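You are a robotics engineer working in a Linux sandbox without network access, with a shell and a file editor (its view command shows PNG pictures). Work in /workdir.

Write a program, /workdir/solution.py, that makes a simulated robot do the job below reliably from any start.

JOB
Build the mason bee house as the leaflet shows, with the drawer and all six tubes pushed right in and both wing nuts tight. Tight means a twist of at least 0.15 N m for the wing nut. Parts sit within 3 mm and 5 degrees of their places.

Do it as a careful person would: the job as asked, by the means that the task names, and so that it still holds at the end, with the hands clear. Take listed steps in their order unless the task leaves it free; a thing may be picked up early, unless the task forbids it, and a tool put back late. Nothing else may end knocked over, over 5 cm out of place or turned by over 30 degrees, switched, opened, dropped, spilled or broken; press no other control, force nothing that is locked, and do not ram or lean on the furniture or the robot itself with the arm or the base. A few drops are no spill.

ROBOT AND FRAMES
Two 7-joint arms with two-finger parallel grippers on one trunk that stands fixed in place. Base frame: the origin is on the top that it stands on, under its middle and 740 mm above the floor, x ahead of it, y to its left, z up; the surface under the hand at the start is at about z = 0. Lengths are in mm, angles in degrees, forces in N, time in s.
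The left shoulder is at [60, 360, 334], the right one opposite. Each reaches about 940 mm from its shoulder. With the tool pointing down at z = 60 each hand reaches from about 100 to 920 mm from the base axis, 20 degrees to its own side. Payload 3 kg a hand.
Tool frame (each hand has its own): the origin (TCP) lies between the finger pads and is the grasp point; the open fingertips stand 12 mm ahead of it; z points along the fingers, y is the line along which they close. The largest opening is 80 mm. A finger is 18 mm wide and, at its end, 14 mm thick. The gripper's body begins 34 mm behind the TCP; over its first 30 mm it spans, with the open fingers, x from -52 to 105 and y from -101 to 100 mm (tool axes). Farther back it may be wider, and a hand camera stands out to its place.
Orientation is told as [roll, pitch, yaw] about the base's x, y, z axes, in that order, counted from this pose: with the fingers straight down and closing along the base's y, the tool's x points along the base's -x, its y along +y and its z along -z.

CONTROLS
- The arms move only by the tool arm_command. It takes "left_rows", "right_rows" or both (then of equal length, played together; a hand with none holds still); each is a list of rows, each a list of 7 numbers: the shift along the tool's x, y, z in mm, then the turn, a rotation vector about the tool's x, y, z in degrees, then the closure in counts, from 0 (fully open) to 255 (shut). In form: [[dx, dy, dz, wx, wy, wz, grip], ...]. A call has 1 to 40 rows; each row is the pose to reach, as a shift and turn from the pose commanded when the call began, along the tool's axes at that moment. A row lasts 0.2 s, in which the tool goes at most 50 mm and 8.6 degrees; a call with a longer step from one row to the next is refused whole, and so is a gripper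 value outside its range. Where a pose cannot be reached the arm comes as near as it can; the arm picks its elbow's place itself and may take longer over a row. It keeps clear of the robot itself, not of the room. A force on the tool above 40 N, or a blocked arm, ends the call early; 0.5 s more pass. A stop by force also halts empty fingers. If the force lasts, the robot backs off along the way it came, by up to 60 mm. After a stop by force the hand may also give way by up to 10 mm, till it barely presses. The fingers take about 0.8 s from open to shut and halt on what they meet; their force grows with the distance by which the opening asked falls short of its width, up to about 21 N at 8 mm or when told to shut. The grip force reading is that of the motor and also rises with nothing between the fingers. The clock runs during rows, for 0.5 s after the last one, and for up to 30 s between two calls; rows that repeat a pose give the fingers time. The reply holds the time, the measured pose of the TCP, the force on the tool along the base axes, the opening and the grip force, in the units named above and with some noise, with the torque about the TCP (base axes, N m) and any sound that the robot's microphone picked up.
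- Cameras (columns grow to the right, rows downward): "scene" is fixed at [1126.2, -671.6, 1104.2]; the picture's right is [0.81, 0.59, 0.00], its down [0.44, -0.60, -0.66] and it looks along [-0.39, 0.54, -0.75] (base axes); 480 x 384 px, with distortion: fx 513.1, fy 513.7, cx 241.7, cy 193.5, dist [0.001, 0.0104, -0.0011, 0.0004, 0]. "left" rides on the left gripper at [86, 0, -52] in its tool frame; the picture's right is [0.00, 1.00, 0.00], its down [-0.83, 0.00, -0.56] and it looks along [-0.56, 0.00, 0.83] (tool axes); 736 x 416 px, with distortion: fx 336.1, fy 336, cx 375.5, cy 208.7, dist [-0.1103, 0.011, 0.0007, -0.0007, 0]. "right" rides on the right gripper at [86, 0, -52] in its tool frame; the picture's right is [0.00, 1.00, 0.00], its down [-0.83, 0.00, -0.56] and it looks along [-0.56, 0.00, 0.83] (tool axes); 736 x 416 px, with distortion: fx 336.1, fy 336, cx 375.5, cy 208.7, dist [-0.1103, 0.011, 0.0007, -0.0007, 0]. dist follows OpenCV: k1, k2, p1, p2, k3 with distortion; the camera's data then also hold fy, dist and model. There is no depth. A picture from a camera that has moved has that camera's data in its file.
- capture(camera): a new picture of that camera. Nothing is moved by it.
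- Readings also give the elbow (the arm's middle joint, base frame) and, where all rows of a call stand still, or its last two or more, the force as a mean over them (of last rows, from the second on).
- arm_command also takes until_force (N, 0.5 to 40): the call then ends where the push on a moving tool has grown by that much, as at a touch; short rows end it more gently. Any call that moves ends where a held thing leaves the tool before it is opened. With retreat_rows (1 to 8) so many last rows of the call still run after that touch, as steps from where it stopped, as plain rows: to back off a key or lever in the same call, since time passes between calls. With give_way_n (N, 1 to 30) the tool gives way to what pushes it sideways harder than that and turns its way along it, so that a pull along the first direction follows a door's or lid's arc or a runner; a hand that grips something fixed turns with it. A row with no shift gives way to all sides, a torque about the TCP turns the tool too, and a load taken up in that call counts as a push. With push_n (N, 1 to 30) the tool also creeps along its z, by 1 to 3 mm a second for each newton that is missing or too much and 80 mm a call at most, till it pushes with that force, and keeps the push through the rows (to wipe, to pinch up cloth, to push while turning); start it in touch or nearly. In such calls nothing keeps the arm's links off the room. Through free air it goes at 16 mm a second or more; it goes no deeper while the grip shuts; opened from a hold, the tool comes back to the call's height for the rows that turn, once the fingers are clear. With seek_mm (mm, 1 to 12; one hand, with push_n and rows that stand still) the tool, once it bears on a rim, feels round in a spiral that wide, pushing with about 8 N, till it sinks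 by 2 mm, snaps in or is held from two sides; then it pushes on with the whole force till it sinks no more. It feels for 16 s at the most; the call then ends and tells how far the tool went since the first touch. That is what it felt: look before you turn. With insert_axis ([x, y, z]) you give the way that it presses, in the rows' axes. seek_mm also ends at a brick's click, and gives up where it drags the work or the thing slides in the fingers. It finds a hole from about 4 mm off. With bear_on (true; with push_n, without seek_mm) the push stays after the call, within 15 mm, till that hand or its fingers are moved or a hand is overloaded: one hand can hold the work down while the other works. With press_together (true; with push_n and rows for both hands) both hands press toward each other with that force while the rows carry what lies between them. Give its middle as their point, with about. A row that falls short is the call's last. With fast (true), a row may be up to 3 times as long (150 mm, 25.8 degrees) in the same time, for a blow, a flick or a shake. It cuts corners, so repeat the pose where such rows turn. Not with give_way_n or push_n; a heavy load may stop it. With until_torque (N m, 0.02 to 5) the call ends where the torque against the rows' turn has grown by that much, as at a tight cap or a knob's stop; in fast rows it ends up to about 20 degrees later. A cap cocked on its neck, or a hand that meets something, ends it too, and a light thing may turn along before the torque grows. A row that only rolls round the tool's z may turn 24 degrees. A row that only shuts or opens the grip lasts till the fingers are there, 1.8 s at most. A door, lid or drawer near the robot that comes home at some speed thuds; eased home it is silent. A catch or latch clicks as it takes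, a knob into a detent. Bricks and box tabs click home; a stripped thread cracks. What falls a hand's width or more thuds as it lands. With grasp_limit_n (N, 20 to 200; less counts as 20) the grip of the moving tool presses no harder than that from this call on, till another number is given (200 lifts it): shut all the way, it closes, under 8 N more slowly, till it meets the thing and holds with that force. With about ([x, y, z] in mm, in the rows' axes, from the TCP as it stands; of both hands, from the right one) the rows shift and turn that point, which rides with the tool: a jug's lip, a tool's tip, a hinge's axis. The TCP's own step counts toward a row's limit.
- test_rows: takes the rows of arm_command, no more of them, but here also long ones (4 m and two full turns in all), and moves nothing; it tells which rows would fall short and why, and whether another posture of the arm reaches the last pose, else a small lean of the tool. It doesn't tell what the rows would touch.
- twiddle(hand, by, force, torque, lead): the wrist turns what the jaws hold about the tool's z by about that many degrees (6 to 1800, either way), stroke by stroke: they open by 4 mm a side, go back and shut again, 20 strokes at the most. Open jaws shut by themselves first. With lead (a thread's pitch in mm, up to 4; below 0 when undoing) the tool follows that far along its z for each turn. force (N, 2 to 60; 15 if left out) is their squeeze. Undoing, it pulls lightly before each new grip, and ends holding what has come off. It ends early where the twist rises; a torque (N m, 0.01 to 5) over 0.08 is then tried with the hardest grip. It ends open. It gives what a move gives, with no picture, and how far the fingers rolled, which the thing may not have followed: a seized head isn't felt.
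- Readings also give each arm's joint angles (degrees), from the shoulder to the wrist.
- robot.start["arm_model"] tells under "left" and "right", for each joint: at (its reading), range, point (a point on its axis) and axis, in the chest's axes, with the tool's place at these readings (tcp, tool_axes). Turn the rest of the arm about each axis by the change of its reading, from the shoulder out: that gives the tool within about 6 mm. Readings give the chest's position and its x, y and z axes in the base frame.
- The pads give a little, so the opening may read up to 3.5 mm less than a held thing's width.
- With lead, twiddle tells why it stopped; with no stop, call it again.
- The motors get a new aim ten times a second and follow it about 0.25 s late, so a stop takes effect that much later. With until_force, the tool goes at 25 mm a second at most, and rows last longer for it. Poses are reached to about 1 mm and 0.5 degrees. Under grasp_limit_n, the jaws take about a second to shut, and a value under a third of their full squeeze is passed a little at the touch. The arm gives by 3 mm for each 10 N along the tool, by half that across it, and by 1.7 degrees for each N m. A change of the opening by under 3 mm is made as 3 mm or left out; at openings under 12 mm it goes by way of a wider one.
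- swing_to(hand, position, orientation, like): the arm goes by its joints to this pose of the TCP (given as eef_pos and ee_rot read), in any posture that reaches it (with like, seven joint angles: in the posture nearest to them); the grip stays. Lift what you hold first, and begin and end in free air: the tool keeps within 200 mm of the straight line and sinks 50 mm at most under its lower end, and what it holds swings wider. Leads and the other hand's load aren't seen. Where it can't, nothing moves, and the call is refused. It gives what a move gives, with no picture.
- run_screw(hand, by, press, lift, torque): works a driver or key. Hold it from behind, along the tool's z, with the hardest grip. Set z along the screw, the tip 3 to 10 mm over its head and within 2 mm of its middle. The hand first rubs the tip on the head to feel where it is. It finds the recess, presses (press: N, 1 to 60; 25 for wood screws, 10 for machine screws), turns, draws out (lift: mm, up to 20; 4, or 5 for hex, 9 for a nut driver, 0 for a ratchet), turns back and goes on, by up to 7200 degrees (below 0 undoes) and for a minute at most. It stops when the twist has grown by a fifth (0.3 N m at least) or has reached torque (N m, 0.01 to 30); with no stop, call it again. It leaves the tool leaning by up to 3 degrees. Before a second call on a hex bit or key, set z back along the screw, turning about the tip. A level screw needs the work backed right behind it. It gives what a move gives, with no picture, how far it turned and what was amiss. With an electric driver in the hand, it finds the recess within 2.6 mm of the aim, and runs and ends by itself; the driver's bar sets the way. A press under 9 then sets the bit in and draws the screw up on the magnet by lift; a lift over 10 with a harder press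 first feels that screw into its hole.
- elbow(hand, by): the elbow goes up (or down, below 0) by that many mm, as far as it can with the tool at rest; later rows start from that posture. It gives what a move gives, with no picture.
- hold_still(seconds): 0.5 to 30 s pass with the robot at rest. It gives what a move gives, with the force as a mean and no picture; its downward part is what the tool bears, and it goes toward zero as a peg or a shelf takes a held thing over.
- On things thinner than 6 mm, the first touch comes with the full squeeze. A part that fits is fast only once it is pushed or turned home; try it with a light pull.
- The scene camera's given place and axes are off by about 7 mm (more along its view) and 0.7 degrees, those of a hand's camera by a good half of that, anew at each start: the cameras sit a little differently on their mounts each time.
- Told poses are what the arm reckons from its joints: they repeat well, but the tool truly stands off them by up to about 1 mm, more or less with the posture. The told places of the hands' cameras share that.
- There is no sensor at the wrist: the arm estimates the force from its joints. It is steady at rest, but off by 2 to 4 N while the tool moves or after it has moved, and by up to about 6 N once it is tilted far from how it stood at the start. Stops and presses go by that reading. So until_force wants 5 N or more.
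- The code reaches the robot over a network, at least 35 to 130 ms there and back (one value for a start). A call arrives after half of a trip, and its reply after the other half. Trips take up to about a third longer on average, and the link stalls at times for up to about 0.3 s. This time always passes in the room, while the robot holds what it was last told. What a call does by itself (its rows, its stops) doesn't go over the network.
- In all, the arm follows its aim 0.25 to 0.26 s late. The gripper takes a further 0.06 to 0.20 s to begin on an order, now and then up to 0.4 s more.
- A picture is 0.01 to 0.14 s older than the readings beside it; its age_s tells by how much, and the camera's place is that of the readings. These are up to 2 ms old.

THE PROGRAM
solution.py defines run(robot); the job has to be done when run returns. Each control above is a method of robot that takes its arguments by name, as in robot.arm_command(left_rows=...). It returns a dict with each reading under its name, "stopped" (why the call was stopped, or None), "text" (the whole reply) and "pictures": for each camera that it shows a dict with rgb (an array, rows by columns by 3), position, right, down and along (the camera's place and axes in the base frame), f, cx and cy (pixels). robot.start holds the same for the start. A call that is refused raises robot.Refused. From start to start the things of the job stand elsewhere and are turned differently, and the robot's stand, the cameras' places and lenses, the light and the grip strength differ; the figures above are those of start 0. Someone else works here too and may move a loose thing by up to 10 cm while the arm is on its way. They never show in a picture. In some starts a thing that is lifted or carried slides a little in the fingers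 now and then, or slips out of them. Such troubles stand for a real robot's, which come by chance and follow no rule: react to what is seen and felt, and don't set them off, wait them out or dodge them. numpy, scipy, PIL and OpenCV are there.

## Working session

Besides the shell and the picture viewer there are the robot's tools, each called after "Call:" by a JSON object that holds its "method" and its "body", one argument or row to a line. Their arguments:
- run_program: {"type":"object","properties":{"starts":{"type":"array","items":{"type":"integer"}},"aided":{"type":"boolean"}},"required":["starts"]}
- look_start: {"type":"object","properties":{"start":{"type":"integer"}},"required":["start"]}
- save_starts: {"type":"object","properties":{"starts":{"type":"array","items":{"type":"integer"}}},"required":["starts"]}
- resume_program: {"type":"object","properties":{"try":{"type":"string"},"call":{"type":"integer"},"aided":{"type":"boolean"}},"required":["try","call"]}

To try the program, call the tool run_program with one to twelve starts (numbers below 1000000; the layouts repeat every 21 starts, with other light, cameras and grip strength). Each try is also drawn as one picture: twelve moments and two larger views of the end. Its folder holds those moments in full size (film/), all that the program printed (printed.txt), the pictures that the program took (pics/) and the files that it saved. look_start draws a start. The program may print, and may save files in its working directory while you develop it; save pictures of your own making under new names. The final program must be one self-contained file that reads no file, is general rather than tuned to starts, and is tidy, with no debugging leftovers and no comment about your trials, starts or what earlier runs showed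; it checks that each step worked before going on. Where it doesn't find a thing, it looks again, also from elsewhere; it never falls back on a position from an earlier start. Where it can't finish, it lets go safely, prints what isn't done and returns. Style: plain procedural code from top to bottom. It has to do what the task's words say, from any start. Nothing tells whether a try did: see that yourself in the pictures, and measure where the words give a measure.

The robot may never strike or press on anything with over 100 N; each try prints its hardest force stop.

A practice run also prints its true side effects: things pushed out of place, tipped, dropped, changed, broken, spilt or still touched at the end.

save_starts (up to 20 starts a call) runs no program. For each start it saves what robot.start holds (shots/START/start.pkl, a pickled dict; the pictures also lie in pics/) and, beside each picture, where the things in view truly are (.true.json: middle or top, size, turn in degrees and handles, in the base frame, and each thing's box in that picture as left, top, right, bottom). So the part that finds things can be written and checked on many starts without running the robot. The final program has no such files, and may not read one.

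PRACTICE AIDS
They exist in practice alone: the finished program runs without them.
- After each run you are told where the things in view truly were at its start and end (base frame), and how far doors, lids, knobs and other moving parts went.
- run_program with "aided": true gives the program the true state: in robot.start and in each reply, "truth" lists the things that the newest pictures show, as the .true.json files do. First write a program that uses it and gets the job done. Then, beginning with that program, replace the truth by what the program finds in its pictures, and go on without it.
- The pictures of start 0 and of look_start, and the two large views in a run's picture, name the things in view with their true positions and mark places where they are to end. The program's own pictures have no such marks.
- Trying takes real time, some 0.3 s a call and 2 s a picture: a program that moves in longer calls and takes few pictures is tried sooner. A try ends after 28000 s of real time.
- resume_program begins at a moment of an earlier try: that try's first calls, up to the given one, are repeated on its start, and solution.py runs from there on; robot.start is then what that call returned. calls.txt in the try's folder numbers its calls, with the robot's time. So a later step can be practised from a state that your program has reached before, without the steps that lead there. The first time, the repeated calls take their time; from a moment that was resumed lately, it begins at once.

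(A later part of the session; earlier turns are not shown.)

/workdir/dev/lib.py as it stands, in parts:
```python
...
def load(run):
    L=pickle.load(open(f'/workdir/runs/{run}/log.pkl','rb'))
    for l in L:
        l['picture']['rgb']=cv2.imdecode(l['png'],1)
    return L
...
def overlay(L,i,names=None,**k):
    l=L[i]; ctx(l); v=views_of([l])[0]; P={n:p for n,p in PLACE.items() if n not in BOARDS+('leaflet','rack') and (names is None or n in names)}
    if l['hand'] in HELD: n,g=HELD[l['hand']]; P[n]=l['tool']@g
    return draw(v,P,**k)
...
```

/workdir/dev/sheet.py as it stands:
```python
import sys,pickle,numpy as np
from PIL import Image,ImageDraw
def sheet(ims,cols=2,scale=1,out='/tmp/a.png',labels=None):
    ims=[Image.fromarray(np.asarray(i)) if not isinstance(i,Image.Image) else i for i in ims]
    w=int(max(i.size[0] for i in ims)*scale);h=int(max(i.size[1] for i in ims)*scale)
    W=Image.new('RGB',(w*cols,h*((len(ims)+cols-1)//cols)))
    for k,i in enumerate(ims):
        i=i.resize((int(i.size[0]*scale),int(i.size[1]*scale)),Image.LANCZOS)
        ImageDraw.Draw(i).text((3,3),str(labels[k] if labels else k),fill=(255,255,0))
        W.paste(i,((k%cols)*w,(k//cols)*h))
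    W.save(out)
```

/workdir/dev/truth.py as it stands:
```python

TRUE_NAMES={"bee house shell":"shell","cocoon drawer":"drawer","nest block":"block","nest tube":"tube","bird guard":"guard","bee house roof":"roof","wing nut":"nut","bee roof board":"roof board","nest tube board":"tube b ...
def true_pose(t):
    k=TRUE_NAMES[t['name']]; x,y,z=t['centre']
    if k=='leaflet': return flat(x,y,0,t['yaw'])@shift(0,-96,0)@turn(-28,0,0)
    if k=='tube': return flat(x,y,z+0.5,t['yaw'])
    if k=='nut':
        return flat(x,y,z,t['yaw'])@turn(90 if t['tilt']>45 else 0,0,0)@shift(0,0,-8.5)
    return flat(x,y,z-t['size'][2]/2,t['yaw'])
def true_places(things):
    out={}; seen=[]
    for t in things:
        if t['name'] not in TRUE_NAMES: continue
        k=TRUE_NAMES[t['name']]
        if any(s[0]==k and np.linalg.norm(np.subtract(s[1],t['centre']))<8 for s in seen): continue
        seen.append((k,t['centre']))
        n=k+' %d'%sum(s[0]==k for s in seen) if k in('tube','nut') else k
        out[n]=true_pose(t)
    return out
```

View /tmp/o.png

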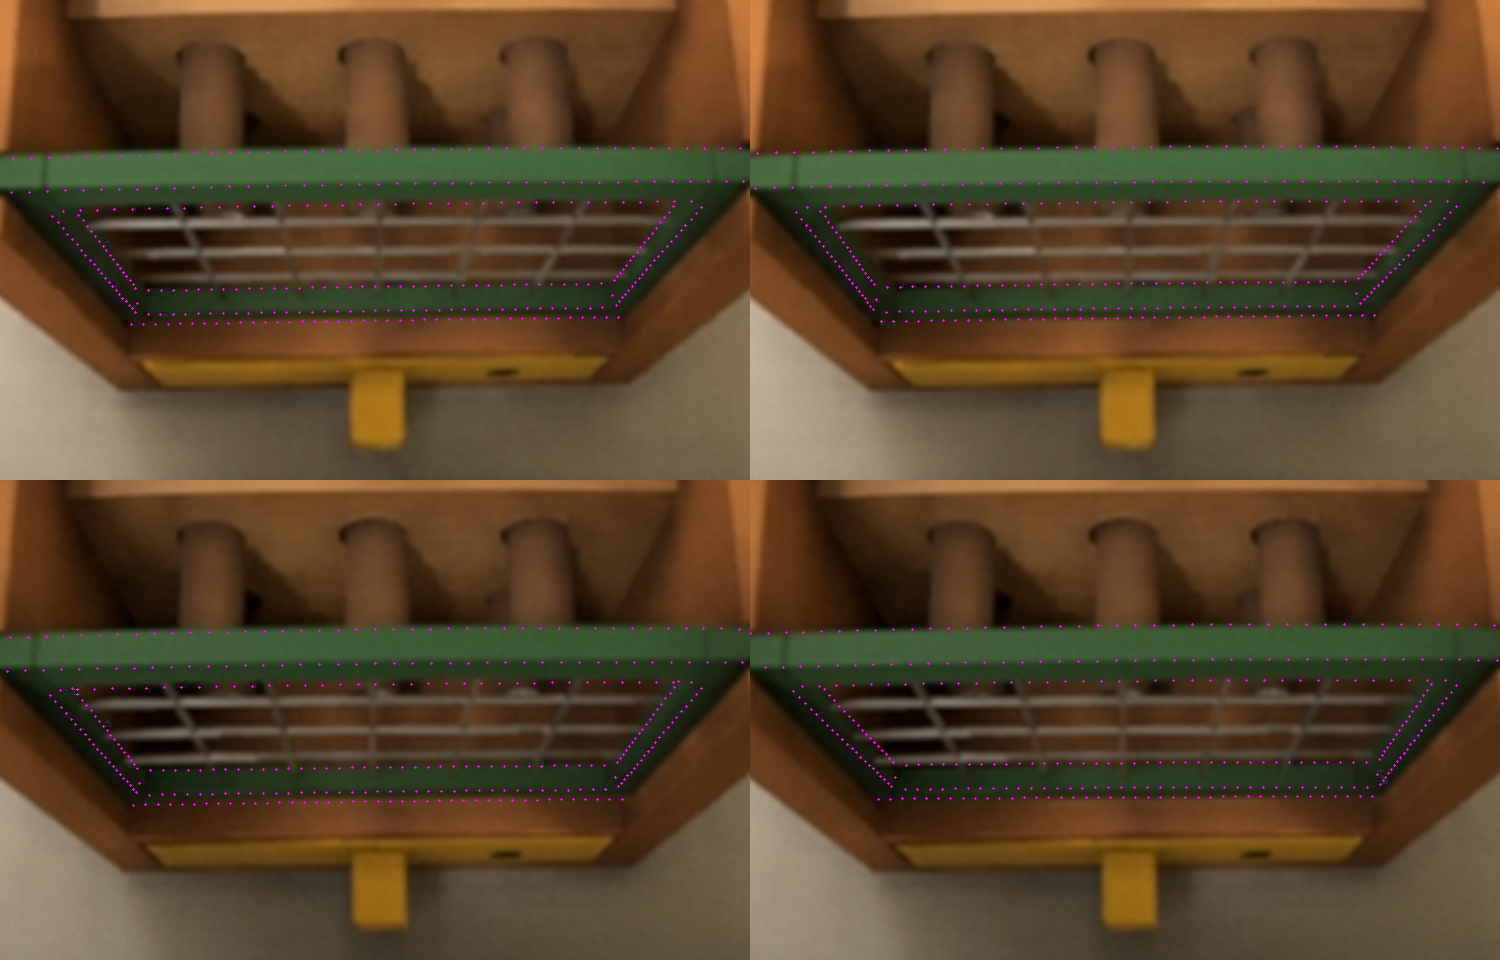

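```bash
cd /workdir && sed -n '/MARK guard/,$p' runs/045_start165/full.txt | cut -c1-150; awk '{n=substr($1,2)+0; if(n>=615&&n<=640) print}' runs/045_start165/moves.txt | cut -c1-200; cat > /tmp/a.py <<'E'
exec(open('/workdir/dev/lib.py').read())
L=load('045_start165'); print(len(L))
k=[i for i,l in enumerate(L) if 'roof' in l['held'].get('left',('',))[0]][-1]; print(k)
ims=[overlay(L,i,['shell']) for i in range(k+1,k+7)]
im=np.vstack([np.hstack(ims[i:i+2]) for i in (0,2,4)])
cv2.imwrite('/tmp/o.png',im[...,::-1])
E
python /tmp/a.py; grep -h "DROPPED\|left the tool" runs/0[34]*/full.txt | grep DROPPED | awk '{print $2}' | sort | uniq -c; ls runs | grep -c "^0[34]"
```

```text
MARK guard call=577 t=817.3
plan_place nut 1 (321.4,-160.9,14.9|90.0 0.0 172.0) -> (313.1,-155.5,14.9|90.0 0.0 -143.1) right lift 10 1s
  v82-82 nut 1 r7 (322.4,-161.3,14.9|90.0 0.0 169.9) 0.05 0.32
  v82 nut 1 (-1.0,0.0,-0.2|0.0 -2.1 -0.0) 0.32
  STOP c591 right [323.7, -153.6, 20.3] F[0.4, -0.4, 2.6]  the force on the tool changed by 
  v83-83 nut 1 r7 (312.3,-155.7,14.9|90.0 0.0 -141.9) 0.15 0.43
  v83 nut 1 (0.8,0.0,0.4|0.0 1.1 0.0) 0.43
move(nut 1,right) -> True c600
  v84 shell (0.1,0.6,-0.0|0.0 0.0 -0.1) 0.74
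  v85 roof (-0.2,-0.2,0.1|-0.0 -0.7 0.1) 0.80
  v86 held roof (-0.6,-0.1,0.3|-0.0 0.3 0.1) 0.79
  STOP c622 left [540.9, 0.6, 207.6] F[0.1, -0.3, 1.1]  the held thing left the tool; the
travel(left) -> False c622
line_up(left,roof) -> False c622
bring(left,roof) -> False c622
DROPPED roof (540.7,0.2,0.0|0.0 0.0 29.0) 623
fell_in(left,roof) -> False c623
find(roof) -> False c633
find(roof) -> False c674
find_again(roof) -> False c674
c616 arm_c l True [540.6, 236.8, 33.1] [0.8, 0.1, 39.8] q[14, 26, 0, 136, -1, 19, 55] F[0.9, -0.1, 1.3] g39.9  []
c617 arm_c l True [540.5, 236.9, 33.0] [0.7, 0.1, 39.8] q[14, 26, 0, 136, -1, 18, 55] F[0.7, -0.3, 1.2] g21.7  []
c618 arm_c l True [540.5, 237.1, 62.8] [0.8, 0.1, 39.8] q[14, 22, 0, 137, -1, 22, 55] F[-1.8, -0.3, -3.6] g21.7  []
c621 arm_c l True [540.8, 237.4, 180.3] [0.8, 0.1, 39.8] q[14, 5, 0, 137, -1, 38, 55] F[-0.3, -0.7, -3.1] g21.7  []
c622 swing l False [540.9, 0.6, 207.6] [0.4, 0.3, -61.1] q[36, 17, 2, 115, -1, 48, -23] F[0.1, -0.3, 1.1] g0.0 [49, 24, 1, 102, -1, 53, -69] ['stopped (left hand): the held thing left the tool; the co
c623 arm_c l True [541.6, 3.1, 287.4] [0.4, 0.3, -60.6] q[35, 11, 2, 111, -1, 58, -23] F[-0.4, -0.6, -1.4] g0.0  []
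c624 arm_c l True [541.5, 3.0, 287.1] [0.4, 0.3, -60.6] q[35, 11, 2, 111, -1, 58, -23] F[-0.3, -0.6, -1.5] g80.2  []
c625 arm_c l True [451.1, -0.1, 317.6] [0.1, 0.0, 0.0] q[39, -2, 3, 123, 0, 59, 43] F[1.2, -1.7, -0.8] g80.2  []
c628 arm_c l True [586.2, 78.7, 317.4] [-0.2, -0.3, -120.1] q[28, 9, 1, 109, 0, 62, -92] F[-0.4, -1.5, 1.3] g80.2  []
c631 swing l True [585.6, -78.3, 317.9] [0.2, -0.1, 120.0] q[35, 25, 6, 86, -2, 69, -199] F[0.3, -0.2, -1.1] g80.2 [37, 25, 3, 86, -1, 69, -199] []
c634 arm_c l True [585.3, -78.0, 317.6] [0.2, -0.1, 120.1] q[35, 25, 6, 86, -2, 69, -199] F[0.4, 0.8, -0.7] g80.2  []
c635 swing l True [527.4, 230.4, 357.4] [-0.2, 24.1, 0.1] q[19, 3, -6, 109, 6, 92, 12] F[-1.7, -1.8, -3.7] g80.2 [13, 3, 0, 109, 5, 92, 12] []
c638 arm_c l True [479.3, 142.1, 358.1] [0.0, 24.3, -90.3] q[29, -6, 6, 121, -20, 80, -49] F[1.0, -0.3, -0.5] g80.2  []
102
86
      5 block
      3 drawer
      1 guard
      9 nut
      2 roof
      2 tube
72
```

View /tmp/o.png

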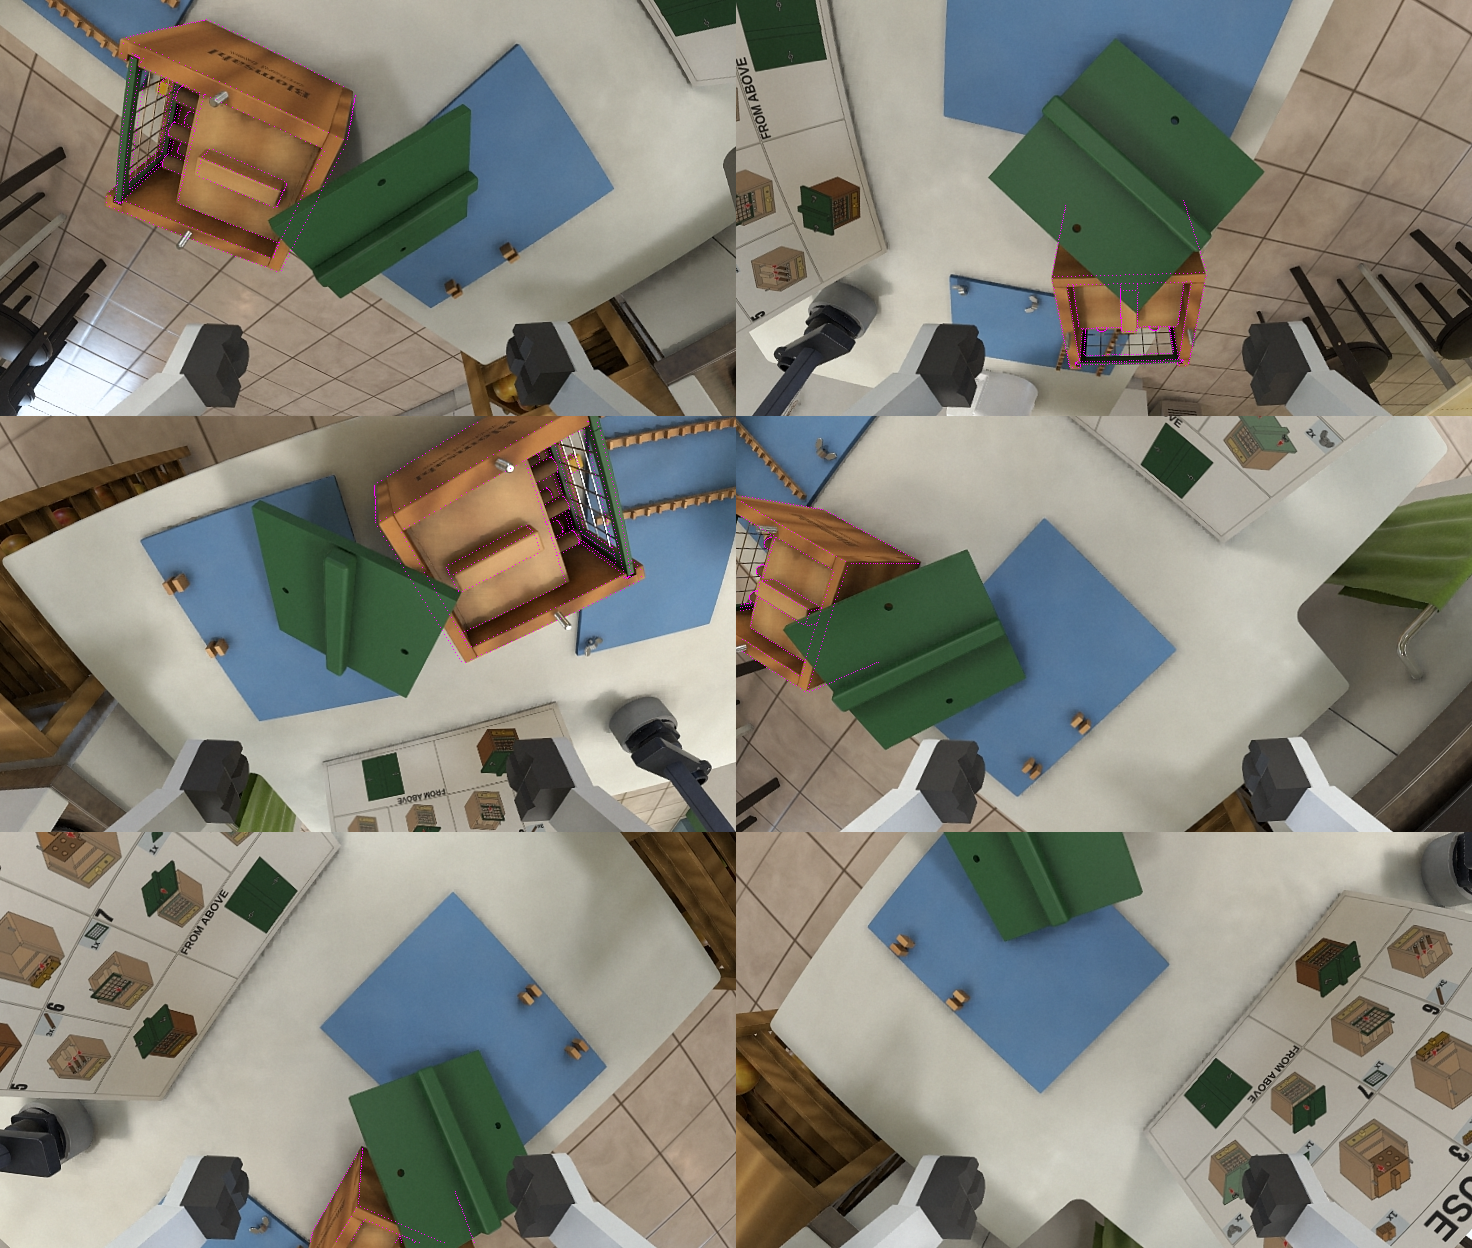

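```bash
cd /workdir && for f in runs/0[2-4]*/full.txt; do grep -q DROPPED $f || continue; d=$(dirname $f); grep -n "DROPPED" $f | grep -v "nut" | while IFS=: read n rest; do echo "$(basename $d) $(sed -n "$((n-6)),${n}p" $f | grep STOP | tail -1 | awk '{print $4,$5,$6}') $rest => $(sed -n "$((n+1)),$((n+5))p" $f | cut -c1-42 | tr '\n' ';') || $(tail -1 $d/printed.txt | cut -c1-30)"; done; done | cut -c1-330
```

```text
034_start42 [496.6, 88.3, 300.2] DROPPED drawer (507.8,55.3,0.0|0.0 0.0 -162.9) 83 => find(drawer) -> False c86;find_again(drawer) -> True c128;plan_place drawer (366.6,56.5,0.7|-0.1 -0.;arrange(drawer) -> False c128;plan_place shell (554.1,9.9,0.6|0.0 -0.1 -; || Not done: drawer, block, tube 
036_start46 [396.6, -259.2, 118.0] DROPPED block (396.3,-259.6,8.0|0.0 0.0 -66.4) 151 => find(block) -> False c155;find_again(block) -> True c197;  v35 block (-0.3,-0.1,0.6|0.1 0.2 0.1) 0.;  v36 held block (0.2,0.2,0.0|0.0 0.1 0.1);  v37 held block (0.1,-0.2,-7.3|-0.3 -0.1 ; || Not done: tube 1, tube 2, tube
039_start106 [579.3, 268.4, 228.5] DROPPED drawer (611.2,285.5,8.0|0.0 0.0 -61.7) 62 => put_back(left) -> False c62;find_again(drawer) -> True c72;plan_place drawer (563.3,269.2,7.7|-0.1 -0;  v15 drawer (0.4,0.9,0.9|-0.8 -0.1 0.2) 0;  v16 drawer (0.1,0.0,-0.5|-0.1 -0.5 0.2) ; || Not done: drawer, block, tube 
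039_start106 [361.4, 102.2, 83.0] DROPPED drawer (397.1,96.3,0.0|0.0 0.0 -99.9) 110 => put_back(left) -> False c110;find_again(drawer) -> True c120;plan_place drawer (369.4,106.3,-0.5|-0.0 0;arrange(drawer) -> False c120;plan_place shell (541.9,72.2,0.4|-0.0 0.0 ; || Not done: drawer, block, tube 
040_start123 [130.4, -206.4, 120.7] DROPPED block (130.0,-206.5,8.0|0.0 0.0 -26.0) 648 => fell_in(right,block) -> False c648;find(block) -> False c650;find_again(block) -> True c692; || Not done: block, tube 1, tube 
042_start135 [693.9, -227.4, 53.1] DROPPED tube 5 (634.2,-227.3,8.0|0.0 0.0 89.8) 487 => fell_in(right,tube 5) -> False c487;find_again(tube 5) -> True c497;  v79 tube 5 (0.3,-1.1,-0.1|-0.1 -0.0 0.0);  v80 held tube 5 (-0.0,0.2,-0.0|0.0 -0.0 ;  v81 held tube 5 (-0.0,-1.5,-0.0|0.0 -0.0; || Not done: nut 2 cpu 167
042_start138 [554.3, 407.8, 121.8] DROPPED guard (553.5,408.0,8.0|0.0 0.0 -0.8) 531 => fell_in(left,guard) -> False c531;find_again(guard) -> True c541;  v86 guard (-29.3,0.1,0.0|-0.0 -0.0 -0.1);  v87 held guard (-2.3,0.3,-0.2|0.2 0.8 -0;  v88 held guard (0.0,-0.0,-0.6|-0.0 -0.4 ; || Not done: nut 2 cpu 154
042_start138 [441.6, 285.0, 63.3] DROPPED roof (442.1,284.7,8.0|0.0 0.0 89.1) 677 => fell_in(left,roof) -> False c677;find_again(roof) -> True c687;  v108 shell (-0.2,0.3,-0.2|0.0 0.0 0.1) 0;  v109 roof (0.8,-0.0,0.9|0.1 0.4 -0.1) 0.;  v110 held roof (0.1,0.3,0.3|-0.1 -0.3 0.; || Not done: nut 2 cpu 154
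042_start139 [432.7, -263.7, 117.5] DROPPED block (433.1,-263.0,8.0|0.0 0.0 -11.1) 195 => fell_in(right,block) -> False c195;find(block) -> False c197;find_again(block) -> True c239;  v38 block (-0.2,0.7,0.5|0.3 0.0 -0.0) 0.;  v39 held block (-0.2,-0.2,0.1|0.1 0.0 0.; || built. cpu 165
042_start140 [411.8, -189.9, 117.4] DROPPED block (411.7,-189.0,8.0|0.0 0.0 6.8) 149 => fell_in(right,block) -> False c149;find(block) -> False c151;find_again(block) -> True c194;  v34 block (0.2,0.3,0.1|0.2 -0.1 -0.1) 0.;  v35 held block (0.1,-0.3,0.3|-0.1 -0.0 -; || Not done: nut 2 cpu 231
042_start143 [421.3, -230.2, 115.4] DROPPED block (420.9,-229.9,8.0|0.0 0.0 -41.3) 152 => fell_in(right,block) -> False c152;find(block) -> False c154;find_again(block) -> True c196;  v34 block (-0.1,-0.0,-0.4|0.1 0.1 0.0) 0;  v35 held block (-1.0,0.1,-0.2|-0.0 0.0 -; || built. cpu 110
045_start163 [694.4, -292.8, 54.8] DROPPED tube 3 (634.1,-292.3,8.0|0.0 0.0 89.7) 380 => fell_in(right,tube 3) -> False c380;find_again(tube 3) -> True c391;  v61 tube 3 (-0.0,0.5,-0.1|0.0 -0.0 -0.1);  v62 held tube 3 (0.5,-0.1,-0.0|0.0 0.0 -;  v63 held tube 3 (-0.0,-0.0,-0.0|0.0 0.0 ; || built. cpu 132
045_start165 [540.9, 0.6, 207.6] DROPPED roof (540.7,0.2,0.0|0.0 0.0 29.0) 623 => fell_in(left,roof) -> False c623;find(roof) -> False c633;find(roof) -> False c674;find_again(roof) -> False c674; || Not done: roof, nut 1, nut 2 c
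```

```bash
cd /workdir && for s in 154 156; do echo == $s; grep -n "passed its" runs/045_start$s/moves.txt | cut -c1-330; done; awk '{n=substr($1,2)+0; if(n>=86&&n<=106) print}' runs/045_start154/moves.txt | cut -c1-200; sed -n 4,24p runs/045_start154/full.txt | cut -c1-140; echo; awk '{n=substr($1,2)+0; if(n>=611&&n<=626) print}' runs/045_start156/moves.txt | cut -c1-200; sed -n '/MARK guard/,$p' runs/045_start156/full.txt | grep -v "  roll" | cut -c1-140 | head -70
```

```text
== 154
50:c99 arm_c r False [515.7, -148.3, 17.7] [-0.4, -25.3, 92.1] q[21, 30, 3, 132, 69, 23, -134] F[-1.4, -0.3, 2.1] g8.8  ['stopped in row 1 (right hand): the force on the tool passed its limit at 60 N (the readings are from after the stop); the commanded pose is now the measured one']
== 156
342:c619 arm_c r False [404.7, -184.9, 25.8] [-0.1, -21.8, 117.8] q[14, 20, 11, 149, 56, 22, -148] F[2.0, -2.3, 4.2] g8.8  ['stopped in row 1 (right hand): the force on the tool passed its limit at 40 N (the readings are from after the stop); the commanded pose is now the measured one']
c86 arm_c r True [346.6, -201.7, 126.2] [-0.3, 0.1, 120.0] q[29, -11, -1, 170, 0, 21, -91] F[-0.8, 0.8, 2.0] g42.0  []
c87 arm_c r True [514.6, -149.2, 71.3] [0.1, -25.1, 91.3] q[24, 21, 0, 136, 62, 27, -124] F[-1.7, -1.1, 0.9] g42.0  []
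c90 arm_c r True [514.6, -149.6, 43.7] [0.1, -25.0, 91.8] q[23, 25, 1, 134, 65, 25, -129] F[-0.5, 0.6, 1.1] g42.0  []
c92 arm_c r True [514.8, -148.1, 44.0] [0.1, -25.0, 91.9] q[23, 25, 1, 134, 65, 25, -129] F[-0.8, -0.1, 0.3] g42.0  []
c94 arm_c r True [514.4, -149.5, 43.7] [0.1, -25.0, 91.8] q[23, 25, 1, 134, 65, 25, -129] F[-0.2, 0.4, 0.0] g42.0  []
c96 arm_c r True [514.3, -149.4, 18.3] [0.1, -25.0, 91.9] q[21, 30, 3, 132, 68, 24, -133] F[-1.4, -0.7, 1.3] g42.0  []
c97 arm_c r False [515.0, -149.1, 15.0] [0.1, -25.0, 91.9] q[21, 30, 3, 131, 69, 23, -134] F[-1.8, -1.4, 1.5] g42.0  ["stopped in row 9 (right hand): the force on the tool changed by as much as was as
c98 arm_c r True [514.2, -149.4, 14.9] [0.1, -25.1, 91.9] q[21, 30, 3, 132, 69, 23, -134] F[-1.1, -1.3, 0.7] g42.0  []
c99 arm_c r False [515.7, -148.3, 17.7] [-0.4, -25.3, 92.1] q[21, 30, 3, 132, 69, 23, -134] F[-1.4, -0.3, 2.1] g8.8  ['stopped in row 1 (right hand): the force on the tool passed its limit at 60 N (th
c100 arm_c r True [515.1, -148.2, 36.0] [-0.4, -25.3, 92.1] q[22, 27, 3, 133, 67, 24, -131] F[-1.8, -0.6, -1.7] g8.8  []
c101 arm_c r True [507.4, -202.7, 45.4] [-0.5, -25.2, 91.6] q[17, 23, 0, 138, 66, 26, -135] F[-0.8, 1.7, -1.3] g8.7  []
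c102 arm_c r True [506.8, -202.8, 26.0] [-0.5, -25.2, 91.6] q[16, 26, 2, 136, 69, 25, -139] F[-1.2, 0.0, 1.1] g8.8  []
c103 arm_c r True [506.8, -202.8, 26.0] [-0.5, -25.2, 91.6] q[16, 26, 2, 136, 69, 25, -138] F[-1.3, 0.1, 1.2] g41.9  []
c104 arm_c r True [506.8, -202.9, 71.1] [-0.4, -25.2, 91.6] q[18, 18, 0, 140, 61, 28, -131] F[-0.8, -0.8, -1.4] g41.9  []
  v20-21 nut 2 r14 (345.4,-210.6,6.9|90.0 0.0 -169.2) 0.37 0.59
MARK survey call=85 t=141.6
plan_place nut 1 (507.8,-151.9,6.9|90.0 0.0 121.4) -> None 0s
plan_place nut 1 (507.8,-151.9,6.9|90.0 0.0 121.4) -> (499.4,-206.6,14.9|90.0 0.0 121.3) right lift 19 2s
  v22-22 nut 1 r7 (508.0,-151.8,6.9|90.0 0.0 121.9) 0.47 0.66
  v22 nut 1 (-0.1,-0.0,0.2|0.0 0.5 0.0) 0.66
  STOP c97 right [515.0, -149.1, 15.0] F[-1.8, -1.4, 1.5]  the force on the tool changed by 
  STOP c99 right [515.7, -148.3, 17.7] F[-1.4, -0.3, 2.1]  the force on the tool passed its 
  v23-23 nut 1 r7 (502.0,-203.0,14.9|90.0 0.0 94.7) 0.25 0.48
  v23 nut 1 (1.7,0.0,4.1|0.0 -26.6 -0.0) 0.48
move(nut 1,right) -> True c106
plan_place nut 1 (502.0,-203.0,14.9|90.0 0.0 94.7) -> (499.3,-223.6,14.9|90.0 0.0 94.7) right lift 10 1s
  v24-24 nut 1 r7 (502.4,-204.6,14.9|90.0 0.0 92.5) 0.23 0.61
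  v24 nut 1 (-1.7,0.0,0.3|0.0 -2.2 -0.0) 0.61
  STOP c118 right [509.7, -204.6, 20.1] F[-0.9, 0.2, 1.3]  the force on the tool changed by 
  v25-25 nut 1 r7 (499.0,-223.2,14.9|90.0 0.0 92.4) 0.24 0.52
  v25 nut 1 (0.4,0.0,-0.3|0.0 -2.3 -0.0) 0.52
move(nut 1,right) -> True c127
  v26 drawer (-0.6,0.2,-0.0|0.0 0.1 0.0) 0.84
  v27 held drawer (-0.5,0.3,-0.0|0.1 0.1 -0.0) 0.76
  v28 held drawer (0.4,0.2,0.6|0.2 0.1 -0.1) 0.74

c612 arm_c r True [404.4, -184.4, 52.2] [0.2, -22.1, 117.9] q[15, 14, 9, 151, 52, 26, -143] F[2.3, -1.4, 2.5] g29.9  []
c614 arm_c r True [404.6, -184.4, 51.7] [0.2, -22.1, 117.4] q[15, 14, 10, 151, 52, 25, -143] F[2.5, -0.9, 2.0] g29.9  []
c616 arm_c r True [404.6, -185.3, 25.3] [-0.2, -21.9, 117.9] q[14, 20, 11, 149, 56, 22, -148] F[2.1, -0.2, 0.6] g29.9  []
c617 arm_c r False [404.4, -184.6, 22.9] [-0.1, -21.9, 117.9] q[14, 20, 11, 149, 57, 22, -148] F[3.2, -0.7, 1.0] g29.9  ["stopped in row 7 (right hand): the force on the tool changed by as much as was
c618 arm_c r True [404.6, -184.7, 22.9] [-0.2, -21.9, 117.9] q[14, 20, 11, 149, 57, 22, -148] F[3.3, -0.9, 0.5] g29.9  []
c619 arm_c r False [404.7, -184.9, 25.8] [-0.1, -21.8, 117.8] q[14, 20, 11, 149, 56, 22, -148] F[2.0, -2.3, 4.2] g8.8  ['stopped in row 1 (right hand): the force on the tool passed its limit at 40 N (
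c620 arm_c r True [404.2, -184.3, 34.3] [-0.1, -21.8, 117.8] q[14, 18, 11, 150, 55, 23, -146] F[2.1, -1.0, 0.2] g8.8  []
c621 arm_c r True [424.3, -210.6, 36.2] [-0.4, -21.8, 118.8] q[12, 18, 8, 148, 50, 25, -147] F[1.2, -0.8, 0.4] g8.8  []
c622 arm_c r True [424.6, -210.4, 26.1] [-0.4, -21.8, 118.8] q[12, 20, 8, 148, 52, 24, -149] F[1.2, -1.5, 0.1] g8.8  []
c623 arm_c r True [424.6, -210.4, 26.0] [-0.4, -21.8, 118.8] q[12, 20, 8, 148, 52, 24, -149] F[1.2, -1.5, 0.2] g29.8  []
c624 arm_c r True [424.2, -210.9, 71.2] [-0.4, -21.8, 118.8] q[12, 11, 6, 151, 45, 29, -142] F[-0.8, -1.1, -0.2] g29.8  []
MARK guard call=604 t=872.7
plan_place nut 1 (410.2,-180.0,14.9|90.0 0.0 -60.9) -> (429.8,-206.0,14.9|90.0 0.0 -61.1) right lift 10 1s
  v91-91 nut 1 r7 (410.6,-180.3,14.9|90.0 0.0 -62.2) 0.02 0.44
  v91 nut 1 (0.5,0.0,-0.2|0.0 -1.2 -0.0) 0.44
  STOP c617 right [404.4, -184.6, 22.9] F[3.2, -0.7, 1.0]  the force on the tool changed by 
  STOP c619 right [404.7, -184.9, 25.8] F[2.0, -2.3, 4.2]  the force on the tool passed its 
  v92-92 nut 1 r7 (429.7,-210.5,14.9|90.0 0.0 -62.1) 0.10 0.39
  v92 nut 1 (3.9,-0.0,2.3|0.0 -1.0 -0.0) 0.39
move(nut 1,right) -> True c626
plan_place nut 2 (520.4,-174.6,14.9|90.0 0.0 -24.7) -> (514.8,-189.3,14.9|90.0 0.0 5.1) right lift 10 1s
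  v93-93 nut 2 r7 (520.8,-174.9,14.9|90.0 0.0 -22.4) 0.35 0.47
  v93 nut 2 (0.5,0.0,0.1|0.0 2.3 0.0) 0.47
  STOP c638 right [517.9, -183.1, 22.7] F[0.7, 0.1, 1.0]  the force on the tool changed by 
  v94-94 nut 2 r7 NONE [ 516. -198.    8.]
  v94 nut 2 LOST(0.0,0.0,0.0|0.0 0.0 0.0) 0.15
move(nut 2,right) -> False c647
  v95-96 nut 2 r25 (510.7,-184.9,8.0|0.0 0.0 93.5) 0.55 0.81
find_again(nut 2) -> True c655
plan_place nut 2 (510.7,-184.9,8.0|0.0 0.0 93.5) -> (514.7,-223.3,8.0|0.0 0.0 93.3) right lift 10 2s
  v97-97 nut 2 r7 (510.6,-188.4,14.9|90.0 0.0 -179.6) 0.05 0.19
  v97 nut 2 (-3.4,0.3,6.9|90.0 0.0 86.8) 0.19
take(right,nut 2) -> False c659
move(nut 2,right) -> False c659
  v98-99 nut 2 r25 (510.5,-185.0,8.0|0.0 0.0 92.4) 0.48 0.74
find_again(nut 2) -> True c666
plan_place nut 2 (510.5,-185.0,8.0|0.0 0.0 92.4) -> (514.7,-223.3,8.0|0.0 0.0 92.2) right lift 10 2s
  v100-100 nut 2 r7 (510.6,-189.1,14.9|90.0 0.0 -179.8) 0.04 0.17
  v100 nut 2 (-4.1,0.2,6.9|90.0 0.0 87.8) 0.17
take(right,nut 2) -> False c671
move(nut 2,right) -> False c671
  v101-102 nut 2 r25 (510.5,-184.5,8.0|0.0 0.0 92.8) 0.48 0.78
find_again(nut 2) -> True c678
arrange(nut 2) -> False c678
  v103 shell (-0.2,-0.3,0.1|0.0 0.0 0.2) 0.73
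  v104 roof (0.3,0.1,-0.4|0.0 0.5 -0.1) 0.86
  v105 held roof (1.3,0.5,0.8|-0.1 -0.3 -0.0) 0.77
  v106 held roof (-0.1,-0.5,-0.3|0.0 0.1 -0.1) 0.73
  v107 held roof (-0.0,-0.0,-0.0|-0.0 0.0 -0.0) 0.71
  v108 held roof (-0.0,0.2,-0.0|0.0 -0.0 -0.0) 0.76
enter(left,roof) -> True c721
short_of_home(roof) = 2.4 c725
MARK roof call=725 t=1052.5
  v110-111 nut 1 r25 (429.6,-209.7,14.9|90.0 -0.0 -62.2) 0.19 0.43
find_again(nut 1) -> True c733
  v112-112 nut 1 r7 (430.2,-210.0,14.9|90.0 0.0 -64.3) 0.35 0.40
  v112 nut 1 (0.5,0.0,-0.3|0.0 -2.1 -0.0) 0.40
  STOP c747 right [416.8, -215.9, 21.7] F[2.4, -0.8, 1.4]  the force on the tool changed by 
  v113 roof (-0.8,0.4,0.3|0.2 -0.4 -0.2) 0.66
  STOP c762 right [437.4, -145.6, 159.4] F[1.8, -0.8, 6.2]  the held thing left the tool; the
stand_up(nut 1) -> False c764
  v114 roof (0.7,-0.3,0.2|-0.0 0.0 0.3) 0.69
  v115 roof (-0.3,0.1,-0.0|-0.2 0.3 -0.1) 0.83
  v114-115 nut 1 r25 (443.1,-136.5,147.0|0.0 0.0 77.5) 0.66 0.85
find_again(nut 1) -> True c771
  v116-116 nut 1 r7 (442.9,-136.1,146.0|0.0 0.0 77.0) 0.52 0.93
  v116 nut 1 (0.4,0.3,-1.0|0.0 0.0 -0.5) 0.93
  v117 held nut 1 (0.1,-0.1,0.6|-0.0 -0.0 0.5) 0.79
  v117 roof (0.2,-0.4,-0.0|-0.1 0.9 0.1) 0.75
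  STOP c791 left [536.2, 30.7, 161.4] F[-1.9, -1.3, 0.8]  the force on the tool changed by 
steady left True c792
  v118 held nut 1 (0.1,-0.1,-0.1|-0.0 -0.0 -0.6) 0.78
  v118 roof (0.1,0.2,-0.1|0.0 -0.1 -0.1) 0.64
  STOP c807 right [419.8, -76.0, 168.3] F[2.2, 0.2, 0.0]  the force on the tool changed by 
  STOP c808 right [418.1, -75.2, 164.8] F[1.3, 2.2, 0.8]  it sank and bears again, or is he
set_on(right) -> True c810
  v119 roof (-1.6,0.6,-0.0|0.1 -0.3 -0.6) 0.77
  v120 roof (0.8,1.1,1.0|-0.1 -0.4 0.1) 0.62
  v119-120 nut 1 r3 NONE [418. -74. 147.]
seen_on(right,nut 1) -> False c816
turn_down(right,nut 1) -> False c816
```

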